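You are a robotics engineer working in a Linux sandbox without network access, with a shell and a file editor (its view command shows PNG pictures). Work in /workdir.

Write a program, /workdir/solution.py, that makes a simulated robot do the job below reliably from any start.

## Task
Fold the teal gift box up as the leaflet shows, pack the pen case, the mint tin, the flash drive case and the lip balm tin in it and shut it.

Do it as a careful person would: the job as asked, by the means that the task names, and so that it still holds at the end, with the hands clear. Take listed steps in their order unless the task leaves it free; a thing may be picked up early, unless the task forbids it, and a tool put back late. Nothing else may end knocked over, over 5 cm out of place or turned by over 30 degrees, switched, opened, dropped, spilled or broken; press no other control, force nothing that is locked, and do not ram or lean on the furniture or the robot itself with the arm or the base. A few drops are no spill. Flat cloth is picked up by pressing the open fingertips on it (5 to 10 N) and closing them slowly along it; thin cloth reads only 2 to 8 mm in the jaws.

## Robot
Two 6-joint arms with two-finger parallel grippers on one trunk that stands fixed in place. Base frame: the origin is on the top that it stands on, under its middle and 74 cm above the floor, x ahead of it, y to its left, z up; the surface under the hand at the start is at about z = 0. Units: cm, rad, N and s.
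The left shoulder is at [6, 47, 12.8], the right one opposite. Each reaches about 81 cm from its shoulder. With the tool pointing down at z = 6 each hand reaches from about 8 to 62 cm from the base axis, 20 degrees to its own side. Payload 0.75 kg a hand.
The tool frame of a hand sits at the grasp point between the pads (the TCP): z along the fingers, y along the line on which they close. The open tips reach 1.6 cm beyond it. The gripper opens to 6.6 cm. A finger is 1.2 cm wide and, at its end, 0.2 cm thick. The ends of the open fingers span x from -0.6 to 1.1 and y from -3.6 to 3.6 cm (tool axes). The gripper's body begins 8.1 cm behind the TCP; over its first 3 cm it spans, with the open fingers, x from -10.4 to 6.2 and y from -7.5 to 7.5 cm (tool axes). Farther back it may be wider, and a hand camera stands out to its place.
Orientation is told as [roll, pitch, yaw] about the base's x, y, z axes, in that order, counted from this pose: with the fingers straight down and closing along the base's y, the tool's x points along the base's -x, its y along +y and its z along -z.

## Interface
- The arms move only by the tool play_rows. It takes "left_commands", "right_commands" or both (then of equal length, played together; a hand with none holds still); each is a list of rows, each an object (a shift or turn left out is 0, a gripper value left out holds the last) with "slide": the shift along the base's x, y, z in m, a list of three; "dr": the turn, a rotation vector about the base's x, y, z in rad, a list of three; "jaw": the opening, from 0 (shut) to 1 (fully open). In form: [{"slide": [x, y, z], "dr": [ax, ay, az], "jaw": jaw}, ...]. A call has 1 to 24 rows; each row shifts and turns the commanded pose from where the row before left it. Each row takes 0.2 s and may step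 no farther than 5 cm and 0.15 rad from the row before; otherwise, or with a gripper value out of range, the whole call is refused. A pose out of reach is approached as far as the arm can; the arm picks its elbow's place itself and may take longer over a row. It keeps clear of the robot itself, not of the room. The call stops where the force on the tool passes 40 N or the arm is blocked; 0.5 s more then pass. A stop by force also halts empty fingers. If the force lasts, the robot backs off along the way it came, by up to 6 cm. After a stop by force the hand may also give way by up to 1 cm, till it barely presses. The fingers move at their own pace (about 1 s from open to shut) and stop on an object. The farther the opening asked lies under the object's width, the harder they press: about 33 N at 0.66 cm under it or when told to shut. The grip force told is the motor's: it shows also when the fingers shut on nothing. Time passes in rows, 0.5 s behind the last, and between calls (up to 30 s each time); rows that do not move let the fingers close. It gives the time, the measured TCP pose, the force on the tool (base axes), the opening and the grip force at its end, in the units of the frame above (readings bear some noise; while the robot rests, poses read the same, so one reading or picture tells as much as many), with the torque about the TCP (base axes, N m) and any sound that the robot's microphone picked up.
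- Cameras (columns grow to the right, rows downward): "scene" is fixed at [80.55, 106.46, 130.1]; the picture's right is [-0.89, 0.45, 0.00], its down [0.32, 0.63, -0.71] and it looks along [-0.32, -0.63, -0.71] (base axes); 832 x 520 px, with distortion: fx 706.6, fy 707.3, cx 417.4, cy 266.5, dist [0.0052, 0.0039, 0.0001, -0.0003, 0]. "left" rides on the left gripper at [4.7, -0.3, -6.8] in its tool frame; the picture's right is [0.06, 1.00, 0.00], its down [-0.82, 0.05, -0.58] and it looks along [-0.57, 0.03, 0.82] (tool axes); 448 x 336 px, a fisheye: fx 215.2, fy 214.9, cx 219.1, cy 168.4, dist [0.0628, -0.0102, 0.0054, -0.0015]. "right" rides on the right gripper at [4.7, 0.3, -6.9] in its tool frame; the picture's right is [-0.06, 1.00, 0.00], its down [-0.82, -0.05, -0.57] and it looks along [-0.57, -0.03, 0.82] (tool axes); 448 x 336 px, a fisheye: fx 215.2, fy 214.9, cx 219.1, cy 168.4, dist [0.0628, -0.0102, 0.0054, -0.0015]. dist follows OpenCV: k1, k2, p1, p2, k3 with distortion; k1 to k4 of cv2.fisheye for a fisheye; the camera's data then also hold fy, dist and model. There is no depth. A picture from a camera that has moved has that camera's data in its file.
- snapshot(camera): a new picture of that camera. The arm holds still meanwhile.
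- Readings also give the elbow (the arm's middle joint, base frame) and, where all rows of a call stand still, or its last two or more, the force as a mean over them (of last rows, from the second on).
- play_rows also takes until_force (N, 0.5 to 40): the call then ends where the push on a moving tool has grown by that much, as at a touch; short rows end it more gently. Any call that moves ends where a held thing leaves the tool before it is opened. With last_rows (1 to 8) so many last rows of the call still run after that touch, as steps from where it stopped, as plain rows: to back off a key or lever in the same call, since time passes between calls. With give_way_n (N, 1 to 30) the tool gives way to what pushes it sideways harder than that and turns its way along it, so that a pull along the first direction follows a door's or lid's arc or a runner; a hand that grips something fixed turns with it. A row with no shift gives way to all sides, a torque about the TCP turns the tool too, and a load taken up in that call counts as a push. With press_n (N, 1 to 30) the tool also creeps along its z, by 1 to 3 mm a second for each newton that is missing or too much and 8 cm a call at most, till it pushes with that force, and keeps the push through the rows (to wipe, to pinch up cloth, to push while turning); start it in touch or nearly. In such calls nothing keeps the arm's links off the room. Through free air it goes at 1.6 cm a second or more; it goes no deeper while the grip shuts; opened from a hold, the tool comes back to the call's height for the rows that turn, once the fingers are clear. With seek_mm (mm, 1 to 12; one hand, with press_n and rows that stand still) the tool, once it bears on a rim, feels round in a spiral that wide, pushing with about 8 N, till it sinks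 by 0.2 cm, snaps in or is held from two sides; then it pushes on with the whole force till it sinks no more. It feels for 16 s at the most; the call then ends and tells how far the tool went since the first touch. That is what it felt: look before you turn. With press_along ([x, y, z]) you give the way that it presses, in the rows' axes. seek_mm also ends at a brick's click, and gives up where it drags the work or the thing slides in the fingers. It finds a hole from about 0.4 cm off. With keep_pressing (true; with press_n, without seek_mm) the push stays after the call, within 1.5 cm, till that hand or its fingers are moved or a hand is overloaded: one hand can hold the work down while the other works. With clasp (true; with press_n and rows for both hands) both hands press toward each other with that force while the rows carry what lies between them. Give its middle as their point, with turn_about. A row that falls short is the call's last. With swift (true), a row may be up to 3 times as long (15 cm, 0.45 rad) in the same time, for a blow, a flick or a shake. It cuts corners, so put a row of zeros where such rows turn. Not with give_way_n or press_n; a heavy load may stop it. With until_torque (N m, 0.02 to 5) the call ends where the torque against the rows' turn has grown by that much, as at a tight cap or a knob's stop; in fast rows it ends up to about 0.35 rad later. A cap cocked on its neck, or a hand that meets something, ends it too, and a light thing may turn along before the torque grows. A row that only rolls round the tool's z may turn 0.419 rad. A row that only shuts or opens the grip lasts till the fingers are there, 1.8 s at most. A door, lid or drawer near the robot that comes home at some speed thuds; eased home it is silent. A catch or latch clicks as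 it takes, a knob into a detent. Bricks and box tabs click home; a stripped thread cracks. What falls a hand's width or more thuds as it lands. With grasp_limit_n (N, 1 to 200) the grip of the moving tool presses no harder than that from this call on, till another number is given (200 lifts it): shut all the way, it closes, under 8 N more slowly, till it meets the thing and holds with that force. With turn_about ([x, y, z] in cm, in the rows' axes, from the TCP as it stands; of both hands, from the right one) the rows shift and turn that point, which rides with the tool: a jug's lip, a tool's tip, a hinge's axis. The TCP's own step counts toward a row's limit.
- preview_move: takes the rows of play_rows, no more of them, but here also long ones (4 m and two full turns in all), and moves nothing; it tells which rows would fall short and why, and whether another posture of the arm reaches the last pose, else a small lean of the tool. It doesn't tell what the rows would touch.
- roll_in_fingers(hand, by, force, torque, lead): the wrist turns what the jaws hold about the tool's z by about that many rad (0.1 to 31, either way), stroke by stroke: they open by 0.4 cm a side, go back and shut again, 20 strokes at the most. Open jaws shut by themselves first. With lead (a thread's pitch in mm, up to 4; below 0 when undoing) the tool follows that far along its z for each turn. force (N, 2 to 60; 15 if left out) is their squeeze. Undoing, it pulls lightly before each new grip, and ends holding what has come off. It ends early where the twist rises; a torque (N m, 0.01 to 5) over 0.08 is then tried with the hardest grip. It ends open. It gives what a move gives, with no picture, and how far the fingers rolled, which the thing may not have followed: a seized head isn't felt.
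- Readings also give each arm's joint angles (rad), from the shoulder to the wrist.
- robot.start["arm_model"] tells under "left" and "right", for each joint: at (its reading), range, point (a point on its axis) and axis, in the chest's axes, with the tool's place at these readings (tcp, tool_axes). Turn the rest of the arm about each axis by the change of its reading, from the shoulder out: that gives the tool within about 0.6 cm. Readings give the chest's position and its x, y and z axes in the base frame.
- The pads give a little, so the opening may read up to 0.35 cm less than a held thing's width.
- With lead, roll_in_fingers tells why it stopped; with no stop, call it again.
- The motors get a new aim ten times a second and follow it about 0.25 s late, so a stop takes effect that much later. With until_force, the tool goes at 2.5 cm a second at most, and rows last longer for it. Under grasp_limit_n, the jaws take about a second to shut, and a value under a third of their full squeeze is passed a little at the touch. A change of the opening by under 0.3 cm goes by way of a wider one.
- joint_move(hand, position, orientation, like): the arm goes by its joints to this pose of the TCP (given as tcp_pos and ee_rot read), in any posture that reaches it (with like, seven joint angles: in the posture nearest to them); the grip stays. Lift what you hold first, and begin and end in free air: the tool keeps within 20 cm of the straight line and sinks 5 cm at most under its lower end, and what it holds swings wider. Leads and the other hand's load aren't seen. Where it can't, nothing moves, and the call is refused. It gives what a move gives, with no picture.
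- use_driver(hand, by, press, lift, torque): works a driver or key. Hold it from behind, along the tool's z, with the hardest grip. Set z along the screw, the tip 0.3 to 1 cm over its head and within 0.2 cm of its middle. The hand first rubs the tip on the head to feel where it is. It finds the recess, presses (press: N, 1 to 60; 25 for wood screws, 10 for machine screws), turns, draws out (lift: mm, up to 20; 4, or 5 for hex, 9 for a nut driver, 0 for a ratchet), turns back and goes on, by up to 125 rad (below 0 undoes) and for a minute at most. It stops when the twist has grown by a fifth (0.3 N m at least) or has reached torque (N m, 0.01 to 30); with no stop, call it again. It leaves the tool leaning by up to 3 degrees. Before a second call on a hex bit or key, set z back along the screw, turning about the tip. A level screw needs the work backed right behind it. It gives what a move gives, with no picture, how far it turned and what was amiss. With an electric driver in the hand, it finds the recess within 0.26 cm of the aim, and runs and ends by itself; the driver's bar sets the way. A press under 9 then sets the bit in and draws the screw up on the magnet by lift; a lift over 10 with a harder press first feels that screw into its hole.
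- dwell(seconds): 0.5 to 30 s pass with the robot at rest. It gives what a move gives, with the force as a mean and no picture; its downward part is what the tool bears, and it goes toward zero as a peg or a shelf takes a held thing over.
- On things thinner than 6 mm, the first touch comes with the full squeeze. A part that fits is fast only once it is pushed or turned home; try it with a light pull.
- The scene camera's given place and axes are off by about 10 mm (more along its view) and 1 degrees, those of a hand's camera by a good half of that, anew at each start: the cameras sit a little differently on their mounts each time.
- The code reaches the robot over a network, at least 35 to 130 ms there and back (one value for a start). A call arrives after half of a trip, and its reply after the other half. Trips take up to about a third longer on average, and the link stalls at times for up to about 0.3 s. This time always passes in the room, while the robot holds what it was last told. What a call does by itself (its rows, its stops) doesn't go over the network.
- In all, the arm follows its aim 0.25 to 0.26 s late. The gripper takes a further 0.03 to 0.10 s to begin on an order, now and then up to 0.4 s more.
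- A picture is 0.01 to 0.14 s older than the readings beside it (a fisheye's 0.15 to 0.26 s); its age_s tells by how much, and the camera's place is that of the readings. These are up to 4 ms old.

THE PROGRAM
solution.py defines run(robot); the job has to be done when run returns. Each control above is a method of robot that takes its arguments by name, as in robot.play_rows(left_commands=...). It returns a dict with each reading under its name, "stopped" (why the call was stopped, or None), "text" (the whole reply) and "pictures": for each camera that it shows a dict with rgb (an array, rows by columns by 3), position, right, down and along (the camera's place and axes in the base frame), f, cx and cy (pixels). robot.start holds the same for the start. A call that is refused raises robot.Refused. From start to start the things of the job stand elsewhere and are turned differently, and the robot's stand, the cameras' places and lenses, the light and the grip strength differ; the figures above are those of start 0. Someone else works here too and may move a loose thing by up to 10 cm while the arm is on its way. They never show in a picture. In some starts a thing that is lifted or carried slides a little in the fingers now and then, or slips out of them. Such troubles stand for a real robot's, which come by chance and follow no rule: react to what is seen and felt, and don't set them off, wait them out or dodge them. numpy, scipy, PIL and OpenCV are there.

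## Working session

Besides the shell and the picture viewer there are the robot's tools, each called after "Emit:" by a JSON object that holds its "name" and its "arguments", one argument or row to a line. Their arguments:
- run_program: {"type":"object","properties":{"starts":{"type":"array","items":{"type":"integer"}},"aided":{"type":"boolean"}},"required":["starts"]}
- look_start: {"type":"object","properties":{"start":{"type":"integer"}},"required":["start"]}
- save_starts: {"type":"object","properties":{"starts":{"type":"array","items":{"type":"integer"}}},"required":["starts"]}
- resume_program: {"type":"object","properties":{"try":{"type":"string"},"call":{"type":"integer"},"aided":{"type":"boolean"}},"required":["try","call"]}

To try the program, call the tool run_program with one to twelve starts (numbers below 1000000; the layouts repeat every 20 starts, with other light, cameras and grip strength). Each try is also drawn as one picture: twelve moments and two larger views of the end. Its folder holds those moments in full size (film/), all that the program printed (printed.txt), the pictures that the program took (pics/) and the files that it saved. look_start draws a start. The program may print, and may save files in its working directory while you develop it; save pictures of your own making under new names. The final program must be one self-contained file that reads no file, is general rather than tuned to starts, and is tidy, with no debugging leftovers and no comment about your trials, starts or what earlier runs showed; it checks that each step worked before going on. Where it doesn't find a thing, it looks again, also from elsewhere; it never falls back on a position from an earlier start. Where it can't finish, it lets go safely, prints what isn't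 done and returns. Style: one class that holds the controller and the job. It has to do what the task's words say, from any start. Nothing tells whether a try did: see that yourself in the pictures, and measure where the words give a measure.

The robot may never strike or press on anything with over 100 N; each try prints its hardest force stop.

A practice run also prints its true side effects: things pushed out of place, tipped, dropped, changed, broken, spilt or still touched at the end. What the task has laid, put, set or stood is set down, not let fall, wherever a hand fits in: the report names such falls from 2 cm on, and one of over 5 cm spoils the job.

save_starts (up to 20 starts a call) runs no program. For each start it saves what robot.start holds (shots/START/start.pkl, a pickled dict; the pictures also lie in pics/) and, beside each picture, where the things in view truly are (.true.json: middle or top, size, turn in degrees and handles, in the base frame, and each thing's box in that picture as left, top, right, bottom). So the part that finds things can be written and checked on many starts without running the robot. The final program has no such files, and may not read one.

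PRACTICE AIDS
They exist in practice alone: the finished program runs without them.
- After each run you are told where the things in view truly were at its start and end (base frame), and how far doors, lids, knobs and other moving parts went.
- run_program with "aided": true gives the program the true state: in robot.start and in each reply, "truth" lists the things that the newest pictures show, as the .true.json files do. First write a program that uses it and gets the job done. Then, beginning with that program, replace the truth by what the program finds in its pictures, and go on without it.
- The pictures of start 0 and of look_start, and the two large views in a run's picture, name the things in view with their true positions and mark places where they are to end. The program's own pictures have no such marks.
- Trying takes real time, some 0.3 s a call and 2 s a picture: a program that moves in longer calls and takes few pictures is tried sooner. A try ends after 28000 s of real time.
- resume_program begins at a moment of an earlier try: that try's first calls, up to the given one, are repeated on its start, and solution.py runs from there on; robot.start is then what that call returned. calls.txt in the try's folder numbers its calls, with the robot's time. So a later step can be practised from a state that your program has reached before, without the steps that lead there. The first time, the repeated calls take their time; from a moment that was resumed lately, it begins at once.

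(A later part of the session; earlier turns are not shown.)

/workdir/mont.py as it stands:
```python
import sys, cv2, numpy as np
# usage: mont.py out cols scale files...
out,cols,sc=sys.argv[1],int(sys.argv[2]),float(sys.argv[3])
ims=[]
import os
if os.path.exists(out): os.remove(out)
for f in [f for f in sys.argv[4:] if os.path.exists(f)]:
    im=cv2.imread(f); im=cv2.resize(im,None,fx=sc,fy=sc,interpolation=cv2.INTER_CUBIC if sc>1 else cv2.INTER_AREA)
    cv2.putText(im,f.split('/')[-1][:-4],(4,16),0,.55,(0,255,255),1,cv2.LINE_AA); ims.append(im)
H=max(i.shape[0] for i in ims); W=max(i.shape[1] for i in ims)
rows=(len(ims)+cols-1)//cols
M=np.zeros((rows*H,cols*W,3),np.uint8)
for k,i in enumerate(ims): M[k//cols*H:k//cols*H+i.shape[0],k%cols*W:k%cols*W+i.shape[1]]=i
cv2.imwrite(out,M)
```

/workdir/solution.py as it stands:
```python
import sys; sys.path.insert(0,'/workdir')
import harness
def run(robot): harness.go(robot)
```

```bash
cd /workdir && ls runs | tail -3; d=$(ls -d runs/* | tail -1); cat $d/log.txt; cat $d/printed.txt | tail -20
```

```text
014_start21
014_start6
015_start6
0 ===== find_blank 0.0
1 find_blank  box[20.0, -17.0, 0.2, 90.0, 0]
8 look r  197/213 d [0.57 2.05 1.01] 
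10 look l  230/249 d [0.36 0.52 1.02] 
13 look r  173/200 d [-0.16 -0.03 -0.21] 
15 look l  173/184 d [-0.01  0.12 -0.14] 
15 ===== side_near 18.8
17 pin l e[0.  0.3 0.3] F[-1  6 23] 
20 look r  96/110 d [-0.03  0.06  0.05] 
22 lift r e[ 0.  -0.1  0.1] F[-4 -4 26] 
22 down [-0.03 -0.07  0.15]
23 lift r e[-0.   0.1  0.1] F[ -4 -17  -1] 
23 push [-0.03  0.07  0.23]
27 look r  109/118 d [-0.05 -0.    0.06] s-=2~3(0)
30 wait 
33 look r  91/121 d [ 0.06  0.13 -0.06] s-=73~10(0)
33 ===== side_far 50.4
34 side_far  box[19.9, -16.8, 0.2, 90.0, 0]
36   TXT ['stopped in row 3 (right hand): the force on the tool passed its limit at 46 N (the readings are from after the stop); the commanded pose is now the measured one']
37 lift l e[-0.  -0.4  1.2] F[ 0 -1  2] 
39 look l  135/172 d [ 0.04 -0.4   0.06] s-=73~10(0)
40 lift l e[ 0.1 -0.2  1. ] F[ 0 -1  2] 
41 down [-0.07  0.24  0.28]
42 lift l e[-0.1 -0.8  1.3] F[ 0 -2 -3] 
42 push [-0.07 -0.84  1.42]
43 lift l e[-0.4  0.1 -0.2] F[-1  7  0] 
44 lift l e[-0.1 -0.   1. ] F[ 2 -8 -2] 
46 look l  142/179 d [-0.03 -0.04  0.03] s+=1~2(0) s-=73~10(0)
47 bend l e[0.2 0.  0.9] F[ 0 -1  3] 
48 bend l e[-0.  -0.2  0.9] F[-2  8 -2] 
49 wait 
50 bend l e[ 0.2 -0.3  1. ] F[ 2 -7 -1] 
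52 look l BAD 84/144 d [ 0.08 -0.07  0.01] s+=73~10(0) s-=73~10(0)
52 ===== ears_far 86.3
53 ear l e[ 0.2 -0.1  1.2] F[ 1 -1  2] 
54 ear l e[ 0.1 -0.2  1. ] F[  4 -11   0] 
55 wait 
56 ear l e[ 0.  -0.1  1.1] F[ 1  0 -4] 
56 TROUBLE the left hand cannot reach its place
```

```bash
cd /workdir && d=runs/015_start6; ls $d | head -50; python mont.py v/m.png 3 1.3 $d/p008r.png $d/p013r.png $d/p020r.png $d/p027r.png $d/p039l.png $d/p046l.png; sed -n 1,200p ops.py
```

```text
calls.txt
film
film.png
log.txt
p005s.png
p008r.png
p010l.png
p013r.png
p015l.png
p020r.png
p027r.png
p033r.png
p039l.png
p046l.png
p052l.png
p057l.png
p058r.png
p059s.png
pics
pics.pkl
printed.txt
solution.py
states.pkl
from ctl import *
def ori(az,tilt,spin=0): return rot('z',az+90)@rot('x',tilt)@rot('z',spin)@R0
def unit(az): return np.array([np.cos(np.radians(az)),np.sin(np.radians(az)),0])
Z=np.array([0,0,1.]); N,Fh='right','left'
class O(C):
    def W(s,tip,R,y=0,jaw=None,F=None):
        Rb,tb=s.B; return (Rb@tcp(tip,R,y)+tb,Rb@R,jaw,None if F is None else Rb@np.array(F,float))
    def mv(s,h,tips,R,y=0,jaw=None,F=None,tag='',**k):
        tips=np.atleast_2d(tips); Fs=[F]*len(tips) if F is None or np.ndim(F)==1 else F
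        return s.path(tag,**{h:[s.W(t,R,y,jaw,f) for t,f in zip(tips,Fs)]},**k)
    def upd(s): s.B=s.box()
    def tang(s):
        a=s.A[N]; a.ang=dict(getattr(a,'ang',{}),**C.tang(s)); return a.ang
    def up(s,h,z=14):
        p=s.A[h].goal[0]; s.go(h,[p[0],p[1],max(z,p[2])],tag='up')
    def pin(s,h,at,R,jaw=1,F=20,look=True):
        s.upd(); s.mv(h,[*at,10],R,jaw=jaw)
        if look: s.look(h)
        s.mv(h,[*at,1.3],R); s.mv(h,[*at,.35],R,F=[0,0,-F],tag='pin',step=.5)
    def lift(s,h,hinge,az,r,R,y,amax=56,Fp=12,name=None):
        o=unit(az); H=np.array([*hinge,0]); s.upd(); hh=.2*np.sqrt(1-R[2,2]**2)
        s.mv(h,[H+o*(r+1.5)+Z*9,H+o*(r+1)+Z*2.5],R,y,jaw=1); s.look(h)
        s.mv(h,H+o*(r+.7)+Z*.9,R,y); s.mv(h,H+o*(r+.7)+Z*hh,R,y,F=-3*Z,step=.3,tag='down')
        s.mv(h,[H+o*r+Z*hh]*2,R,y,F=[-3*Z,-Fp*o-2*Z],step=.2,tag='push')
        E=[o*np.cos(a)+Z*np.sin(a) for a in np.radians(np.arange(8,amax+1,8))]
        s.mv(h,[H+Z*hh+r*e for e in E],R,y,F=[-Fp*e for e in E],tag='arc')
        s.mv(h,[H+Z*hh+(r+1)*E[-1],H+o*(r+1.5)+Z*3],R,y,tag='off',step=1)
    def bend(s,h,hinge,az,r,R,y,amax=126,hold=5,r0=None):
        o=unit(az); H=np.array([*hinge,.15]); s.upd(); r0=r0 or r+1
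        P=lambda a:H+r*(o*np.cos(a)+Z*np.sin(a))+.3*(o*np.sin(a)-Z*np.cos(a))
        s.mv(h,H+o*(r0+1)+Z*.5,R,y,step=1.5)
        s.mv(h,[H+o*r+Z*.5]+[P(a) for a in np.radians(np.linspace(25,amax,10))],R,y,tag='bend',step=1,free=False)
        s.wait(hold); s.log(s.ang())
        s.mv(h,[P(a) for a in np.radians(np.linspace(amax,60,5))]+[H+o*(r+.5)+Z*6],R,y,tag='unbend')
    def ear(s,h,su,sv,R,amax=150,r=4.2,z=2.3,hold=1):
        s.upd(); H=np.array([6.9*su,9.9*sv,z]); P=lambda a:H+r*np.array([su*np.cos(a),-sv*np.sin(a),0])
        p0=np.array([11*su,13.5*sv,z])
        s.mv(h,[p0+Z*6,p0],R,jaw=0,tag='ear0')
        s.mv(h,[P(a) for a in np.radians(np.linspace(-20,amax-20,10))],R,tag='ear',step=1.2,free=False)
        s.wait(hold); s.log(s.ang())
        s.mv(h,[P(a) for a in np.radians(np.linspace(amax-20,60,4))]+[P(1)+Z*6],R,tag='earoff')
```

View /workdir/v/m.png

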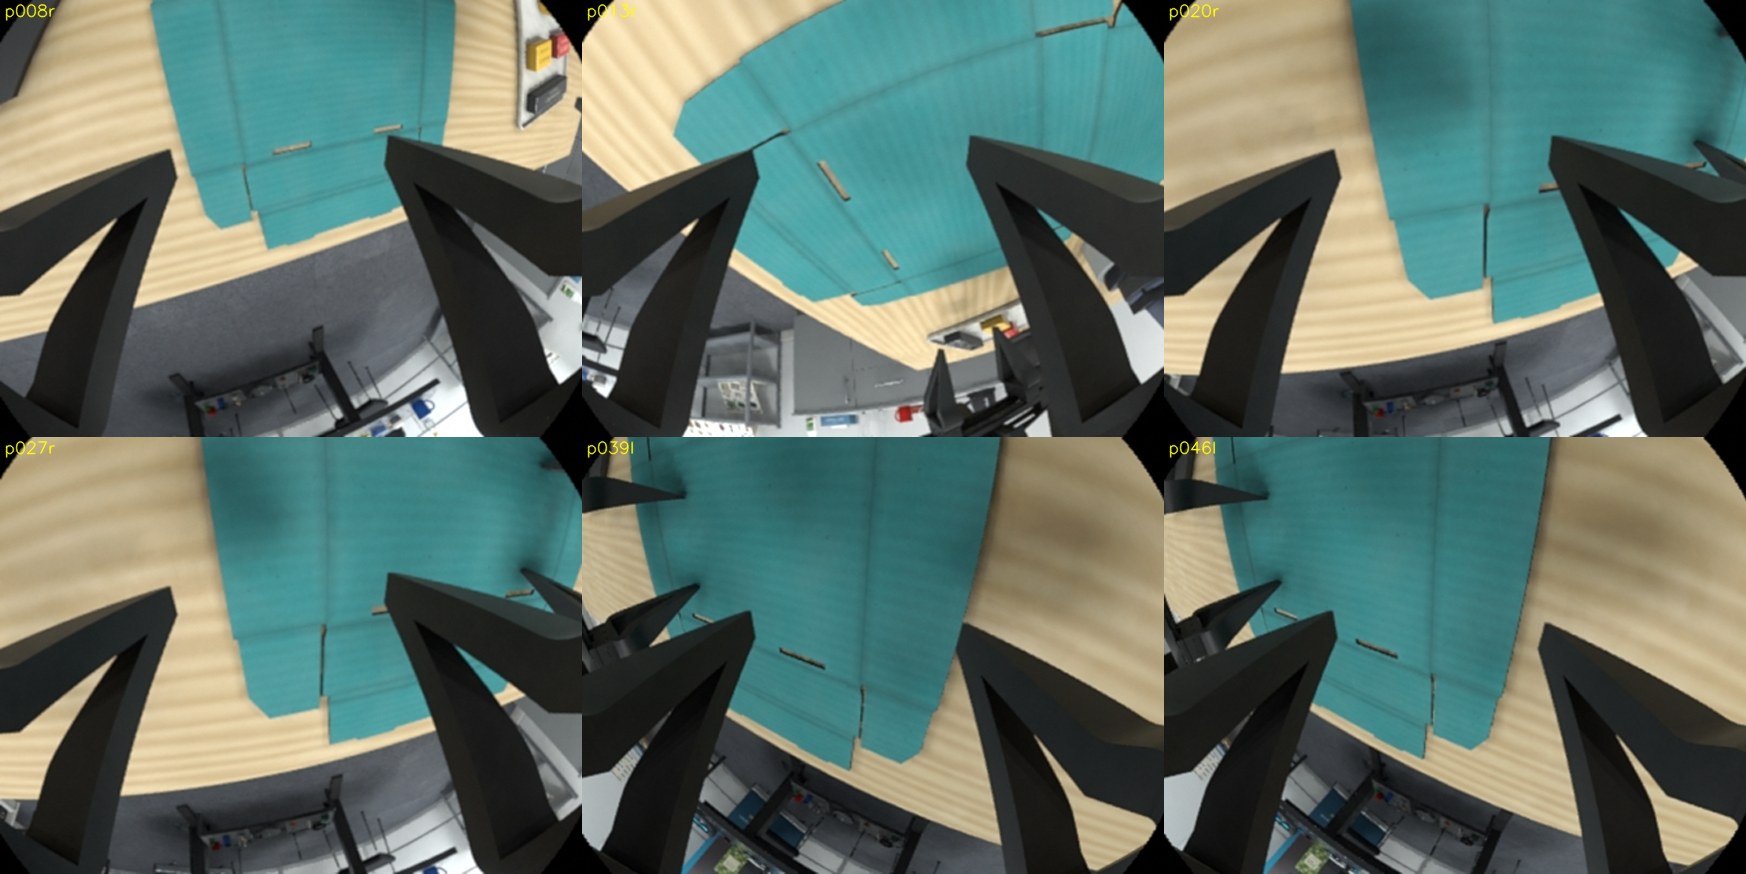

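```bash
cd /workdir && ls runs; for r in runs/01[0-3]*; do echo "#### $r"; grep -n -E "down|push|arc|off|pin" $r/log.txt | cut -c1-220 | head -24; done; cat runs/015_start6/calls.txt | sed -n 15,30p | cut -c1-300
```

```text
002_start11
003_start11
004_start13
005_start13
005_start6
006_start13
007_start13
008_start13
009_start13
010_start13
011_start13
012_start6
013_start13
013_start20
013_start6
014_start21
014_start6
015_start6
#### runs/010_start13
1:19 arc r e=[-0.187 -0.288 -0.393] re=0.8 F=[ -1 -10  -1] o=6.6 box[24.9, -11.9, 0.2] 90.0 t0 -side=41.7 
6:24 push70 r e=[ 0.04  -0.164 -0.278] re=0.6 F=[ 1 -5 -7] o=6.6 box[24.9, -11.9, 0.2] 90.0 t0 -side=66.1 
9:27 push90 r e=[ 0.052 -0.085 -0.24 ] re=0.2 F=[-5 -8  1] o=6.6 box[24.9, -11.9, 0.2] 90.0 t0 -side=90.1 
12:30 push100 r e=[ 0.012 -0.131 -0.139] re=0.2 F=[-4 -8  0] o=6.6 box[24.9, -11.9, 0.2] 90.0 t0 -side=99.8 
15:33 push110 r e=[ 0.027 -0.158 -0.238] re=0.6 F=[-4 -8  2] o=6.6 box[24.9, -11.9, 0.2] 90.0 t0 -side=109.9 
18:36 push120 r e=[ 0.01  -0.059 -0.118] re=0.4 F=[-4 -6  3] o=6.6 box[24.9, -11.9, 0.2] 90.0 t0 -side=121.5 
#### runs/011_start13
1:39 arc20 r e=[ 0.039 -0.084  0.023] re=0.1 F=[2 1 3] o=6.6 box[24.9, -11.9, 0.2] 90.0 t0 -side=68.0 
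4:42 arc120 r e=[ 0.01  -0.067 -0.263] re=0.3 F=[-4 -7  2] o=6.6 box[24.9, -11.9, 0.2] 90.0 t0 -side=123.6 
6:44 arc20 r e=[0.055 0.055 0.176] re=0.3 F=[0 1 2] o=6.6 box[24.9, -11.8, 0.2] 90.0 t0 -side=74.6 
8:46 arc150 r e=[ 0.027 -0.415  0.141] re=0.4 F=[ -9 -27  20] o=6.6 box[25.0, -11.8, 0.1] 90.0 t0 -side=146.1 -fear=-22.6 -bear=-22.5 
10:48 arc20 r e=[ 0.006  0.233 -0.035] re=0.3 F=[1 2 2] o=6.6 box[25.0, -11.8, 0.2] 90.0 t0 -side=84.8 -fear=-24.1 -bear=-24.1 
#### runs/012_start6
9:12 pin l e=[-0.138  0.185  0.251] re=0.5 F=[-4  6 22] o=6.58 box[20.0, -17.0, 0.2] 90.0 t0 
13:17 down r e=[-0.259 -0.25   0.144] re=0.3 F=[-4 -6 24] o=6.43 box[20.0, -17.0, 0.2] 90.0 t0 
14:18 push r e=[-0.214 -0.928  0.165] re=1.1 F=[ 0 -3  6] o=6.53 box[20.0, -17.0, 0.2] 90.0 t0 STOP stopped in row 3 (right hand): the force on the tool passed its limit at 48 N (the reading
15:19 arc r e=[-0.109 -2.952 -3.7  ] re=1.4 F=[-1  1  0] o=6.6 box[20.0, -17.0, 0.2] 90.0 t0 STOP stopped in row 2 (right hand): the force on the tool passed its limit at 44 N (the reading
16:20 off r e=[ 0.095  0.165 -0.777] re=1.3 F=[0 2 3] o=6.6 box[20.0, -17.0, 0.2] 90.0 t0 
27:32 pin r e=[-0.157 -0.367  0.23 ] re=0.8 F=[-2  0  6] o=6.53 box[20.0, -16.7, 0.2] 90.0 t0 STOP stopped in row 2 (right hand): the force on the tool passed its limit at 47 N (the reading
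31:37 down l e=[-0.024  0.271  0.048] re=0.3 F=[0 4 8] o=6.58 box[20.0, -16.7, 0.2] 90.0 t0 
32:38 push l e=[-0.029 -0.391  0.79 ] re=1.5 F=[ 0  1 -1] o=6.59 box[20.0, -16.7, 0.2] 90.0 t0 
33:39 arc l e=[-0.407  0.436 -1.063] re=1.3 F=[-3  5  1] o=6.59 box[20.0, -16.7, 0.2] 90.0 t0 
34:40 off l e=[ 0.073  0.282 -0.257] re=0.6 F=[ 3 -6 -2] o=6.59 box[20.0, -16.7, 0.2] 90.0 t0 
44:53 earoff l e=[-0.031  0.117 -1.145] re=0.9 F=[ 0  0 -3] o=0.0 box[20.0, -16.7, 0.2] 90.0 t0 
48:57 earoff l e=[-0.011 -0.193 -0.661] re=0.7 F=[ 0  0 -3] o=0.0 box[20.0, -16.7, 0.2] 90.0 t0 
#### runs/013_start13
#### runs/013_start20
#### runs/013_start6
15 18.8 s snapshot
16 22.1 s play_rows
17 23.3 s play_rows
18 27.4 s play_rows
19 28.4 s dwell
20 28.5 s snapshot
21 29.4 s play_rows
22 30.6 s play_rows
23 32.2 s play_rows
24 34.2 s play_rows
25 36.0 s play_rows
26 37.1 s dwell
27 37.2 s snapshot
28 38.5 s play_rows
29 41.7 s play_rows
30 47.3 s dwell
```

```bash
cd /workdir && for r in runs/00[5-9]*; do echo "#### $r"; cat $r/log.txt 2>/dev/null | cut -c1-200 | head -30;  done; cat runs/009_start13/solution.py; cat runs/010_start13/solution.py | head -40
```

```text
#### runs/005_start13
1  t=2.8 l p=[26.89 18.29 14.47] err=[-0.11  0.29  0.47] rerr=[ 0.2 -0.4 -0.1] F=[-0.7, 2.7, 1.4] o=6.62 g=0.0 
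1  t=2.8 r p=[ 26.9  -21.97  12.25] err=[-0.1   0.03  0.25] rerr=[-0.1  0.1  0.2] F=[4.9, 5.0, 0.8] o=6.6 g=0.1 
       box[25.0, -12.0, 0.2] yaw90.0 tilt0
2 rnd t=3.9 l p=[27.75 16.73 11.8 ] err=[-0.07  0.11  0.55] rerr=[ 0.6 -0.9  0.2] F=[1.0, -0.4, 3.3] o=6.62 g=0.0 
2 rnd t=3.9 r p=[ 27.19 -21.05  12.9 ] err=[-0.45 -0.43  0.64] rerr=[ 0.  -0.3  0.2] F=[-4.0, -3.4, -0.4] o=6.6 g=0.1 
       box[25.0, -12.0, 0.2] yaw90.0 tilt0
3 rnd t=5.1 l p=[27.84 16.87 14.68] err=[-0.23  0.27 -0.01] rerr=[ 0.5 -0.4  0.7] F=[-1.7, 4.1, -1.8] o=6.62 g=0.2 
3 rnd t=5.1 r p=[ 26.53 -22.14  11.83] err=[0.13 0.09 1.25] rerr=[ 1.6 -0.9 -0.4] F=[1.2, 0.2, 1.8] o=6.6 g=0.1 
       box[25.0, -12.0, 0.2] yaw90.0 tilt0
4 rnd t=6.1 l p=[27.24 17.74 14.03] err=[ 0.1  -0.12 -0.57] rerr=[ 1.  -0.1  0.2] F=[3.8, -4.9, -0.5] o=6.62 g=0.0 
4 rnd t=6.1 r p=[ 27.01 -22.29  11.8 ] err=[-0.22 -0.16  0.24] rerr=[-0.6  0.3  0.1] F=[2.4, 4.3, 0.1] o=6.6 g=0.1 
       box[25.0, -12.0, 0.2] yaw90.0 tilt0
5 rnd t=7.5 l p=[26.9  20.15 16.09] err=[-0.02 -0.19 -0.51] rerr=[ 1.3 -0.1 -0.1] F=[4.0, -5.3, 1.0] o=6.62 g=0.1 
5 rnd t=7.5 r p=[ 27.43 -22.99  11.72] err=[-0.14 -0.02  0.37] rerr=[-0.2  0.4 -0. ] F=[4.1, 4.6, 1.0] o=6.6 g=0.1 
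       box[25.0, -12.0, 0.2] yaw90.0 tilt0
6 rnd t=8.4 l p=[25.73 19.17 15.47] err=[-0.02  0.17  0.61] rerr=[ 0.1 -1.1 -0. ] F=[-0.2, 0.0, 3.7] o=6.62 g=0.2 
6 rnd t=8.4 r p=[ 26.19 -23.46  11.97] err=[-0.32 -0.41  0.12] rerr=[-0.3  0.3  0.1] F=[-0.5, -1.5, -4.1] o=6.6 g=0.1 
       box[25.0, -12.0, 0.2] yaw90.0 tilt0
7 rnd t=9.4 l p=[26.47 18.04 13.63] err=[-0.42  0.4   0.12] rerr=[ 0.7 -0.2 -0.1] F=[-3.2, 5.1, -0.8] o=6.62 g=0.0 
7 rnd t=9.4 r p=[ 26.33 -21.95  12.51] err=[-0.31 -0.48  0.67] rerr=[ 0.7 -0.2 -0.4] F=[-4.3, -5.2, -2.4] o=6.6 g=0.0 
       box[25.0, -12.0, 0.2] yaw90.0 tilt0
8 rnd t=10.7 l p=[26.59 20.58 13.54] err=[-0.05 -0.15 -0.46] rerr=[ 1.3 -0.1 -0.5] F=[2.8, -5.7, -0.7] o=6.62 g=0.1 
8 rnd t=10.7 r p=[ 29.27 -22.58  14.19] err=[-0.42 -0.34  0.64] rerr=[ 0.6 -0.4  0.2] F=[-5.4, -4.7, -3.3] o=6.6 g=0.0 
       box[25.0, -12.0, 0.2] yaw90.0 tilt0
9 rnd t=11.9 l p=[26.55 19.01 14.73] err=[-0.19  0.31  0.1 ] rerr=[ 0.2 -0.5 -0. ] F=[-2.8, 4.3, -1.3] o=6.62 g=0.1 
9 rnd t=11.9 r p=[ 28.3  -20.84  11.74] err=[ 0.02 -0.24  1.2 ] rerr=[ 0.9 -1.  -0.2] F=[1.2, 0.1, 2.8] o=6.6 g=0.1 
       box[25.0, -12.0, 0.2] yaw90.0 tilt0
10 rnd t=13.1 l p=[26.33 18.78 14.7 ] err=[-0.25  0.21  0.23] rerr=[ 0.7 -0.6 -0.1] F=[-1.9, 1.4, 1.1] o=6.62 g=0.1 
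10 rnd t=13.1 r p=[ 27.44 -21.58  11.9 ] err=[ 0.08 -0.09  0.18] rerr=[0.2 0.2 0.1] F=[4.8, 5.7, -0.1] o=6.6 g=0.1 
       box[25.0, -12.0, 0.2] yaw90.0 tilt0
#### runs/005_start6
1  t=2.0 l p=[26.93 18.12 13.38] err=[-0.07  0.12 -0.62] rerr=[ 0.9  0.3 -0. ] F=[3.8, -5.1, 0.4] o=6.59 g=0.1 
1  t=2.0 r p=[ 26.92 -22.03  12.11] err=[-0.08 -0.03  0.11] rerr=[-0.4  0.3  0.2] F=[4.3, 6.1, 0.9] o=6.59 g=0.0 
       box[20.0, -17.0, 0.2] yaw90.0 tilt0
2 rnd t=3.2 l p=[27.78 16.68 11.82] err=[-0.04  0.06  0.57] rerr=[-0.2 -0.9 -0.1] F=[0.8, -0.6, 3.1] o=6.59 g=0.0 
2 rnd t=3.2 r p=[ 27.18 -21.15  12.61] err=[-0.46 -0.53  0.35] rerr=[-0.4 -0.2  0.3] F=[-3.5, -3.2, -1.5] o=6.59 g=0.3 
       box[20.0, -17.0, 0.2] yaw90.0 tilt0
3 rnd t=4.3 l p=[27.93 16.84 14.62] err=[-0.14  0.24 -0.07] rerr=[-0.3 -0.3  0.7] F=[-3.2, 4.6, -2.9] o=6.59 g=0.0 
3 rnd t=4.3 r p=[ 26.48 -22.04  11.78] err=[0.08 0.19 1.2 ] rerr=[ 1.8 -0.8 -0.4] F=[1.3, 0.4, 1.9] o=6.59 g=0.1 
       box[20.0, -17.0, 0.2] yaw90.0 tilt0
4 rnd t=5.3 l p=[27.3  17.76 14.08] err=[ 0.16 -0.1  -0.52] rerr=[0.6 0.3 0.1] F=[3.8, -5.2, -0.3] o=6.59 g=0.1 
4 rnd t=5.3 r p=[ 26.89 -22.16  11.78] err=[-0.34 -0.03  0.22] rerr=[-0.3  0.2  0.2] F=[3.5, 5.1, 0.5] o=6.59 g=0.1 
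       box[20.0, -17.0, 0.2] yaw90.0 tilt0
5 rnd t=6.5 l p=[27.07 20.14 16.24] err=[ 0.15 -0.2  -0.36] rerr=[ 0.6 -0.1 -0.2] F=[3.4, -5.2, 0.1] o=6.59 g=0.2 
5 rnd t=6.5 r p=[ 27.35 -23.    11.63] err=[-0.22 -0.03  0.28] rerr=[-0.4  0.4 -0.2] F=[4.8, 5.1, 1.6] o=6.59 g=0.1 
       box[20.0, -17.0, 0.2] yaw90.0 tilt0
6 rnd t=7.5 l p=[25.87 19.16 15.46] err=[0.12 0.16 0.6 ] rerr=[-0.5 -0.7 -0.1] F=[0.1, -0.2, 2.1] o=6.59 g=0.1 
6 rnd t=7.5 r p=[ 26.09 -23.38  11.93] err=[-0.42 -0.33  0.08] rerr=[-0.1  0.4  0. ] F=[-2.6, -2.8, -4.6] o=6.59 g=0.1 
       box[20.0, -17.0, 0.2] yaw90.0 tilt0
7 rnd t=8.5 l p=[26.78 18.09 13.69] err=[-0.11  0.45  0.18] rerr=[-0.1 -0.1 -0.1] F=[-2.9, 4.7, -0.1] o=6.59 g=0.1 
7 rnd t=8.5 r p=[ 26.34 -21.92  12.52] err=[-0.3  -0.45  0.68] rerr=[ 0.8 -0.2 -0.5] F=[-2.9, -5.0, -2.6] o=6.59 g=0.0 
       box[20.0, -17.0, 0.2] yaw90.0 tilt0
8 rnd t=9.6 l p=[26.78 20.59 13.55] err=[ 0.14 -0.14 -0.45] rerr=[ 0.4 -0.1 -0.6] F=[4.1, -5.4, -0.2] o=6.59 g=0.1 
8 rnd t=9.6 r p=[ 29.36 -22.72  14.21] err=[-0.33 -0.48  0.66] rerr=[ 0.6 -0.2 -0. ] F=[-4.7, -4.2, -1.6] o=6.59 g=0.0 
       box[20.0, -17.0, 0.2] yaw90.0 tilt0
9 rnd t=10.9 l p=[26.65 19.03 14.86] err=[-0.09  0.33  0.23] rerr=[-0.3 -0.4 -0. ] F=[-3.5, 5.5, -1.7] o=6.59 g=0.0 
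9 rnd t=10.9 r p=[ 28.28 -20.85  11.86] err=[-0.   -0.25  1.32] rerr=[ 1.1 -0.7 -0.3] F=[0.4, 0.3, 1.8] o=6.59 g=0.0 
       box[20.0, -17.0, 0.2] yaw90.0 tilt0
10 rnd t=11.9 l p=[26.4  18.73 14.81] err=[-0.18  0.16  0.34] rerr=[-0.1 -0.4 -0.2] F=[-0.9, 0.9, 0.1] o=6.59 g=0.0 
10 rnd t=11.9 r p=[ 27.37 -21.61  12.1 ] err=[ 0.01 -0.12  0.38] rerr=[0.3 0.4 0. ] F=[5.3, 4.8, 0.3] o=6.59 g=0.0 
       box[20.0, -17.0, 0.2] yaw90.0 tilt0
#### runs/006_start13
1  r e=[-0.11 -0.1   0.79] re=0.7 F=[5 3 1] o=6.6 box[25.0, -12.0, 0.2] 90.0 t0 
1  l e=[-0.2    0.183 -0.571] re=0.8 F=[-2  7  0] o=6.62 box[25.0, -12.0, 0.2] 90.0 t0 
mount left [-0.497 -0.191  0.43  -0.005  0.007 -0.008]
mount right [-0.275  0.165 -0.021  0.    -0.011 -0.002]
4 look left dp [-0.006 -0.083 -0.036] dq [-0.202 -0.127  0.578  1.241 -0.945  0.966] 217 0.13
5 look right dp [-0.07   0.17   0.317] dq [-1.558 -0.865  0.854  3.595 -0.549 -5.396] 190 0.13
6  l e=[-0.099  0.147 -0.268] re=0.3 F=[-2  5  1] o=2.0 box[25.0, -12.0, 0.2] 90.0 t0 
7 look left dp [0.507 0.13  0.086] dq [-1.006  0.043  0.111  2.265 -0.174 -0.829] 53 0.11
8  l e=[-0.014  0.16  -0.303] re=0.3 F=[0 0 5] o=0.01 box[25.0, -12.0, 0.2] 90.0 t0 
9 pin l e=[-0.03   0.154  0.363] re=0.2 F=[ 2  2 15] o=0.01 box[25.0, -12.0, 0.2] 90.0 t0 
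10 pin l e=[-0.053  0.175  0.36 ] re=0.4 F=[  5 -10  18] o=0.01 box[25.0, -12.0, 0.2] 90.0 t0 
11  r e=[-0.459 -0.386  0.132] re=0.5 F=[0 1 3] o=6.6 box[24.9, -11.9, 0.2] 90.0 t0 
12 look right dp [-0.076  0.062  0.158] dq [-1.05  -0.906 -0.335  0.537  0.201 -3.041] 157 0.12
13  r e=[-0.138 -0.23  -0.026] re=0.6 F=[1 0 3] o=6.6 box[24.9, -11.9, 0.2] 90.0 t0 
14 touch r e=[-0.145 -0.079  0.378] re=0.5 F=[ -7 -15  28] o=6.46 box[24.9, -11.9, 0.2] 90.0 t0 
15 look right dp [-0.096 -0.231 -0.293] dq [-1.972 -0.276  0.686  2.9    0.505 -5.541] 148 0.11
16 edge r e=[ 0.126 -0.159  0.071] re=0.8 F=[ -8 -17  19] o=6.57 box[24.9, -11.9, 0.2] 90.0 t0 
17 push r e=[ 0.095 -0.038  0.095] re=0.3 F=[ -2 -10   4] o=6.62 box[24.9, -11.9, 0.2] 90.0 t0 
19 a10 r e=[ 0.023 -0.056 -0.13 ] re=0.2 F=[ 0 -7 -8] o=6.62 box[24.9, -11.8, 0.2] 90.0 t0 -side=7.4 
20 a20 r e=[-0.119  0.26   0.107] re=0.9 F=[-1  0 -5] o=6.62 box[24.8, -11.8, 0.2] 90.0 t0 
21 a30 r e=[-0.127  0.218  0.133] re=0.8 F=[-1 -1 -5] o=6.62 box[24.8, -11.8, 0.2] 90.0 t0 
22 a45 r e=[-0.026  0.075 -0.089] re=0.5 F=[ 0 -1 -4] o=6.62 box[24.8, -11.8, 0.2] 90.0 t0 
23 a60 r e=[-0.04   0.076 -0.186] re=0.3 F=[ 0  0 -4] o=6.62 box[24.8, -11.8, 0.2] 90.0 t0 
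26 back r e=[0.124 0.092 0.253] re=0.6 F=[ 5  4 -2] o=6.62 box[24.8, -11.8, 0.2] 90.0 t0 
27 still r e=[-0.044  0.052 -0.051] re=0.4 F=[ 0 -1  3] o=6.62 box[24.8, -11.8, 0.2] 90.0 t0 
28 still r e=[ 0.059 -0.069  0.096] re=0.6 F=[ 6  1 -1] o=6.62 box[24.8, -11.8, 0.2] 90.0 t0 
#### runs/007_start13
--- 60 -3 8
11  r e=[-0.437 -0.222  0.252] re=1.0 F=[3 1 2] o=6.6 box[24.9, -12.0, 0.2] 90.0 t0 
12  r e=[-0.276 -0.158 -0.053] re=0.7 F=[-5  0  2] o=6.6 box[24.9, -12.0, 0.2] 90.0 t0 
13 look right dp [-0.532 -0.461  0.353] dq [-3.067 -1.8    1.333  1.209  0.925 -4.472] 183 0.12
14  r e=[-0.16  -0.121  0.069] re=0.5 F=[ -9 -11  14] o=6.45 box[24.9, -12.0, 0.2] 90.0 t0 
15 push r e=[-0.039 -0.563  0.515] re=0.5 F=[1 3 4] o=6.5 box[24.9, -11.9, 0.2] 90.0 t0 STOP stopped in row 5 (right hand): the force on the tool passed its limit at 42 N (the reading
16 a6 r e=[ 0.229 -0.293  0.037] re=0.8 F=[0 2 3] o=6.49 box[25.0, -11.6, 0.2] 91.0 t0 STOP stopped in row 3 (right hand): the force on the tool passed its limit at 40 N (the reading
17 a12 r e=[ 0.111  0.316 -0.409] re=1.3 F=[ 3 -9  8] o=6.49 box[25.0, -10.9, 0.2] 91.0 t0 
18 a20 r e=[ 0.107  0.407 -1.048] re=1.9 F=[-2 -3 -6] o=6.26 box[24.9, -10.7, 0.2] 91.0 t0 -side=1.4 
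20 back r e=[ 0.218  0.143 -0.946] re=1.9 F=[ 4  2 -5] o=6.21 box[24.9, -10.7, 0.2] 91.0 t0 -side=1.4 
--- 45 0 8
21  r e=[ 0.069  0.012 -0.43 ] re=0.8 F=[ 0 -1 -4] o=6.21 box[24.9, -10.7, 0.2] 91.0 t0 -side=1.4 
22  r e=[-0.032 -0.032 -0.267] re=0.7 F=[2 0 3] o=6.21 box[24.9, -10.7, 0.2] 91.0 t0 -side=1.4 
23 look right dp [0.37  0.519 0.256] dq [-2.615 -1.176  0.149  1.324  1.34  -4.182] 147 0.16
24  r e=[0.133 0.104 0.022] re=0.3 F=[ 4  2 -3] o=6.21 box[24.9, -10.7, 0.2] 91.0 t0 
25 push r e=[ 0.212 -0.248  0.391] re=1.1 F=[0 2 1] o=6.18 box[24.9, -10.5, 0.2] 91.0 t0 STOP stopped in row 7 (right hand): the force on the tool passed its limit at 40 N (the reading
26 a6 r e=[-0.182  0.434  0.486] re=1.6 F=[ 0 -1 -4] o=6.25 box[24.8, -9.8, 0.2] 90.0 t0 -side=2.5 
27 a12 r e=[-0.25   0.442  0.459] re=1.8 F=[-2  0 -5] o=6.24 box[24.8, -9.8, 0.2] 90.0 t0 -side=0.8 
28 a20 r e=[-0.476  0.43   0.421] re=1.8 F=[-1 -1 -4] o=6.24 box[24.8, -9.8, 0.2] 90.0 t0 -side=0.8 
30 back r e=[-0.057 -0.046  0.114] re=0.5 F=[ 5  3 -3] o=6.24 box[24.8, -9.8, 0.2] 90.0 t0 -side=0.8 
--- 25 0 8
31  r e=[-0.087 -0.07  -0.143] re=0.5 F=[-3 -3  1] o=6.24 box[24.8, -9.8, 0.2] 90.0 t0 -side=0.8 
32  r e=[-0.076 -0.039  0.038] re=0.3 F=[-3 -5  1] o=6.24 box[24.8, -9.8, 0.2] 90.0 t0 -side=0.8 
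33 look right dp [-0.369  0.504 -0.044] dq [-1.806 -1.178  0.763  3.885  0.163 -6.001] 132 0.11
34  r e=[0.06  0.072 0.013] re=0.2 F=[-6 -3  0] o=6.24 box[24.8, -9.8, 0.2] 90.0 t0 -side=0.8 
35 push r e=[0.101 0.698 0.519] re=1.2 F=[ 0 -2 -3] o=6.24 box[24.8, -8.9, 0.2] 90.0 t0 -side=0.6 
36 a6 r e=[-0.068  0.76   0.34 ] re=1.3 F=[-2 -1 -6] o=6.24 box[24.8, -8.9, 0.2] 90.0 t0 -side=0.6 
37 a12 r e=[-0.089  0.691  0.273] re=1.2 F=[ 0  0 -5] o=6.24 box[24.8, -8.9, 0.2] 90.0 t0 -side=0.6 
38 a20 r e=[-0.124  0.59   0.223] re=1.2 F=[ 0 -1 -5] o=6.24 box[24.8, -8.9, 0.2] 90.0 t0 -side=0.6 
40 back r e=[ 0.004 -0.015  0.136] re=0.2 F=[ 4  6 -3] o=6.24 box[24.8, -8.9, 0.2] 90.0 t0 -side=0.6 
#### runs/008_start13
1  r e=[-0.11 -0.1   0.79] re=0.7 F=[5 3 1] o=6.6 box[25.0, -12.0, 0.2] 90.0 t0 
1  l e=[-0.2    0.183 -0.571] re=0.8 F=[-2  7  0] o=6.62 box[25.0, -12.0, 0.2] 90.0 t0 
mount left [-0.468 -0.134  0.477 -0.006  0.002 -0.005]
mount right [-0.232  0.12  -0.004 -0.002 -0.011 -0.002]
7 look left dp [-0.001  0.025 -0.048] dq [-0.176 -0.185  0.574  0.841 -0.668  1.515] 217 0.15
9 look right dp [-0.027  0.209  0.387] dq [-1.436 -0.787  0.6    3.353 -0.392 -5.03 ] 191 0.14
10  l e=[-0.107  0.168 -0.378] re=0.4 F=[-3  6  1] o=0.0 box[25.0, -12.0, 0.2] 90.0 t0 
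11 pin l e=[-0.152  0.307  0.032] re=0.8 F=[ 3 -8 20] o=0.0 box[25.0, -12.0, 0.2] 90.0 t0 
--- 45 -1 5
12  r e=[-0.452 -0.362  0.167] re=0.5 F=[1 1 3] o=6.6 box[25.0, -12.0, 0.2] 90.0 t0 
13  r e=[-0.094 -0.157  0.039] re=0.7 F=[-4 -1  2] o=6.6 box[25.0, -12.0, 0.2] 90.0 t0 
15 look right dp [ 0.012 -0.097 -0.25 ] dq [-2.16   0.291  0.443  3.557  0.488 -6.27 ] 151 0.1
16  r e=[ 0.109  0.04  -0.005] re=0.2 F=[-2 -1  2] o=6.6 box[25.0, -12.0, 0.2] 90.0 t0 
17 down r e=[-0.288 -0.118 -0.075] re=0.4 F=[ 0 -1  8] o=6.57 box[25.0, -12.0, 0.2] 90.0 t0 
19 look right dp [-0.134 -0.016  0.01 ] dq [-2.071  0.067  0.684  3.608  0.441 -6.264] 149 0.1
20 push r e=[-0.143 -0.057 -0.053] re=0.5 F=[-6 -8  3] o=6.6 box[24.9, -12.0, 0.2] 90.0 t0 
21 a4 r e=[-0.169 -0.023 -0.026] re=0.4 F=[-1 -6 -6] o=6.6 box[24.9, -11.9, 0.2] 90.0 t0 -side=4.5 
22 a8 r e=[-0.157 -0.04  -0.079] re=0.4 F=[-1 -5 -7] o=6.6 box[24.9, -11.9, 0.2] 90.0 t0 -side=7.7 
23 a12 r e=[-0.195 -0.039 -0.129] re=0.5 F=[ 0 -5 -8] o=6.6 box[24.9, -11.9, 0.2] 90.0 t0 -side=10.2 
24 a16 r e=[-0.298  0.259  0.161] re=1.0 F=[-1 -1 -5] o=6.6 box[24.9, -11.9, 0.2] 90.0 t0 
25 a20 r e=[-0.382  0.246  0.079] re=0.9 F=[-1 -1 -4] o=6.6 box[24.9, -11.9, 0.2] 90.0 t0 
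26 a25 r e=[-0.195  0.218  0.059] re=0.7 F=[-2 -2 -4] o=6.6 box[24.9, -11.9, 0.2] 90.0 t0 
28 back r e=[-0.02   0.044  0.154] re=0.6 F=[ 5  2 -2] o=6.6 box[24.9, -11.9, 0.2] 90.0 t0 
--- 25 -1 5
29  r e=[-0.123  0.13  -0.211] re=0.8 F=[-4 -4  0] o=6.6 box[24.9, -11.9, 0.2] 90.0 t0 
30  r e=[-0.098  0.013 -0.052] re=0.3 F=[2 1 4] o=6.6 box[24.9, -11.9, 0.2] 90.0 t0 
32 look right dp [0.204 0.403 0.302] dq [-1.537 -0.254  0.511  4.105 -0.41  -6.001] 143 0.18
33  r e=[-0.123  0.013  0.001] re=0.2 F=[1 2 2] o=6.6 box[24.9, -11.9, 0.2] 90.0 t0 
34 down r e=[ 0.041 -0.227 -0.046] re=0.4 F=[-1 -2  8] o=6.6 box[24.9, -11.9, 0.2] 90.0 t0 
36 look right dp [-0.149 -0.002  0.062] dq [-1.239 -0.606  0.71   3.767 -0.481 -5.436] 131 0.11
#### runs/009_start13
--- 45 12 30 6
12  r e=[-0.451 -0.394  0.146] re=0.6 F=[2 1 2] o=6.6 box[25.0, -12.0, 0.2] 90.0 t0 
13  r e=[-0.048 -0.09   0.04 ] re=0.5 F=[-3 -3  2] o=6.6 box[25.0, -12.0, 0.2] 90.0 t0 
15 look right dp [-0.109 -0.096 -0.164] dq [-1.941 -0.18   0.604  3.276  0.344 -5.658] 151 0.12
16  r e=[-0.018 -0.004 -0.022] re=0.4 F=[-5 -3  0] o=6.6 box[25.0, -12.0, 0.2] 90.0 t0 
17 down r e=[-0.239 -0.179 -0.019] re=0.3 F=[-1 -6 15] o=6.51 box[25.0, -12.0, 0.2] 90.0 t0 
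18 push r e=[-0.118 -0.038  0.159] re=0.2 F=[ -2 -15  -3] o=6.6 box[25.0, -12.0, 0.2] 90.0 t0 -side=0.6 
19 arc r e=[-0.168 -0.101 -0.275] re=0.3 F=[ 1 -9 -5] o=6.6 box[24.9, -11.9, 0.2] 90.0 t0 -side=25.7 
box[24.9, -11.9, 0.2] 90.0 t0 -side=26.2
box[24.9, -11.9, 0.2] 90.0 t0 -side=26.6
box[24.9, -11.9, 0.2] 90.0 t0 -side=27.0
24 back r e=[0.122 0.049 0.183] re=0.6 F=[ 0  0 -6] o=6.6 box[24.9, -11.9, 0.2] 90.0 t0 -side=9.3 
box[24.9, -11.9, 0.2] 90.0 t0 -side=9.3
import sys; sys.path.insert(0,'/workdir')
from ctl import *
def run(robot):
    d=C(robot,('008',11))
    try: job(d)
    finally: d.save()
def job(d):
  for tau,Fy,amax,da in((45,12,30,6),(45,12,60,10),(25,12,90,10)):
    d.log('---',tau,Fy,amax,da)
    bx,by=d.box()[1][:2]
    RR=rot('x',tau)@R0
    T=lambda y,z: tcp([bx,by+y,z],RR,y=-3.3)
    d.go('right',T(-15.3,2.5),RR)
    d.go('right',T(-15,1.2),RR); d.look('right')
    d.go('right',T(-15,.8),RR)
    h=.2*np.sin(np.radians(tau))
    d.go('right',T(-15,h),F=[0,0,-3],tag='down',step=.3)
    d.path(right=[(T(-14.35,h),None,None,[0,0,-3]),(T(-14.35,h),None,None,[0,Fy,-2])],tag='push',step=.2,free=False)
    r=4.7
    d.path(right=[(T(-9.65-r*np.cos(a),h+r*np.sin(a)),None,None,[0,Fy*np.cos(a),-Fy*np.sin(a)]) for a in np.radians(np.arange(da,amax+1,da))],tag='arc')
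    for i in range(3): d.wait(); d.log(d.ang())
    d.snap('right')
    d.go('right',d.A['right'].goal[0]+[0,-2,2],tag='back',step=.5)
    d.wait(2); d.log(d.ang())
    if d.tang()['side-']>3: break
import sys; sys.path.insert(0,'/workdir')
from ctl import *
def run(robot):
    d=C(robot,('009',18))
    try: job(d)
    finally: d.save()
def job(d):
    tau,Fy,amax,da=45,12,50,8
    bx,by=d.box()[1][:2]
    RR=rot('x',tau)@R0
    T=lambda y,z: tcp([bx,by+y,z],RR,y=-3.3)
    h=.2*np.sin(np.radians(tau))
    r=4.7
    d.path(right=[(T(-9.65-r*np.cos(a),h+r*np.sin(a)),None,None,[0,Fy*np.cos(a),-Fy*np.sin(a)]) for a in np.radians(np.arange(da,amax+1,da))],tag='arc')
    d.go('right',d.A['right'].goal[0]+[0,-2,2],tag='back',step=.5)
    d.go('right',T(-16,3));d.go('right',T(-15.5,.8));d.go('right',T(-13,.8),step=1)
    r=3.7; a0=20
    P=lambda a: T(-9.65-r*np.cos(a)-.15*np.sin(a),r*np.sin(a)-.15*np.cos(a))
    for a1 in (70,90,100,110,120):
        d.path(right=[(P(a),None) for a in np.radians(np.arange(a0,a1+1,10))],tag=f'push{a1}')
        d.wait(1); d.log(d.ang(),d.r['right_contact_force'])
        a0=a1-30
        d.path(right=[(P(a),None) for a in np.radians(np.arange(a1,a0-1,-10))],tag='back')
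    d.wait(10); d.log(d.ang())
    d.snap('right');d.snap('left');d.snap('scene')
```

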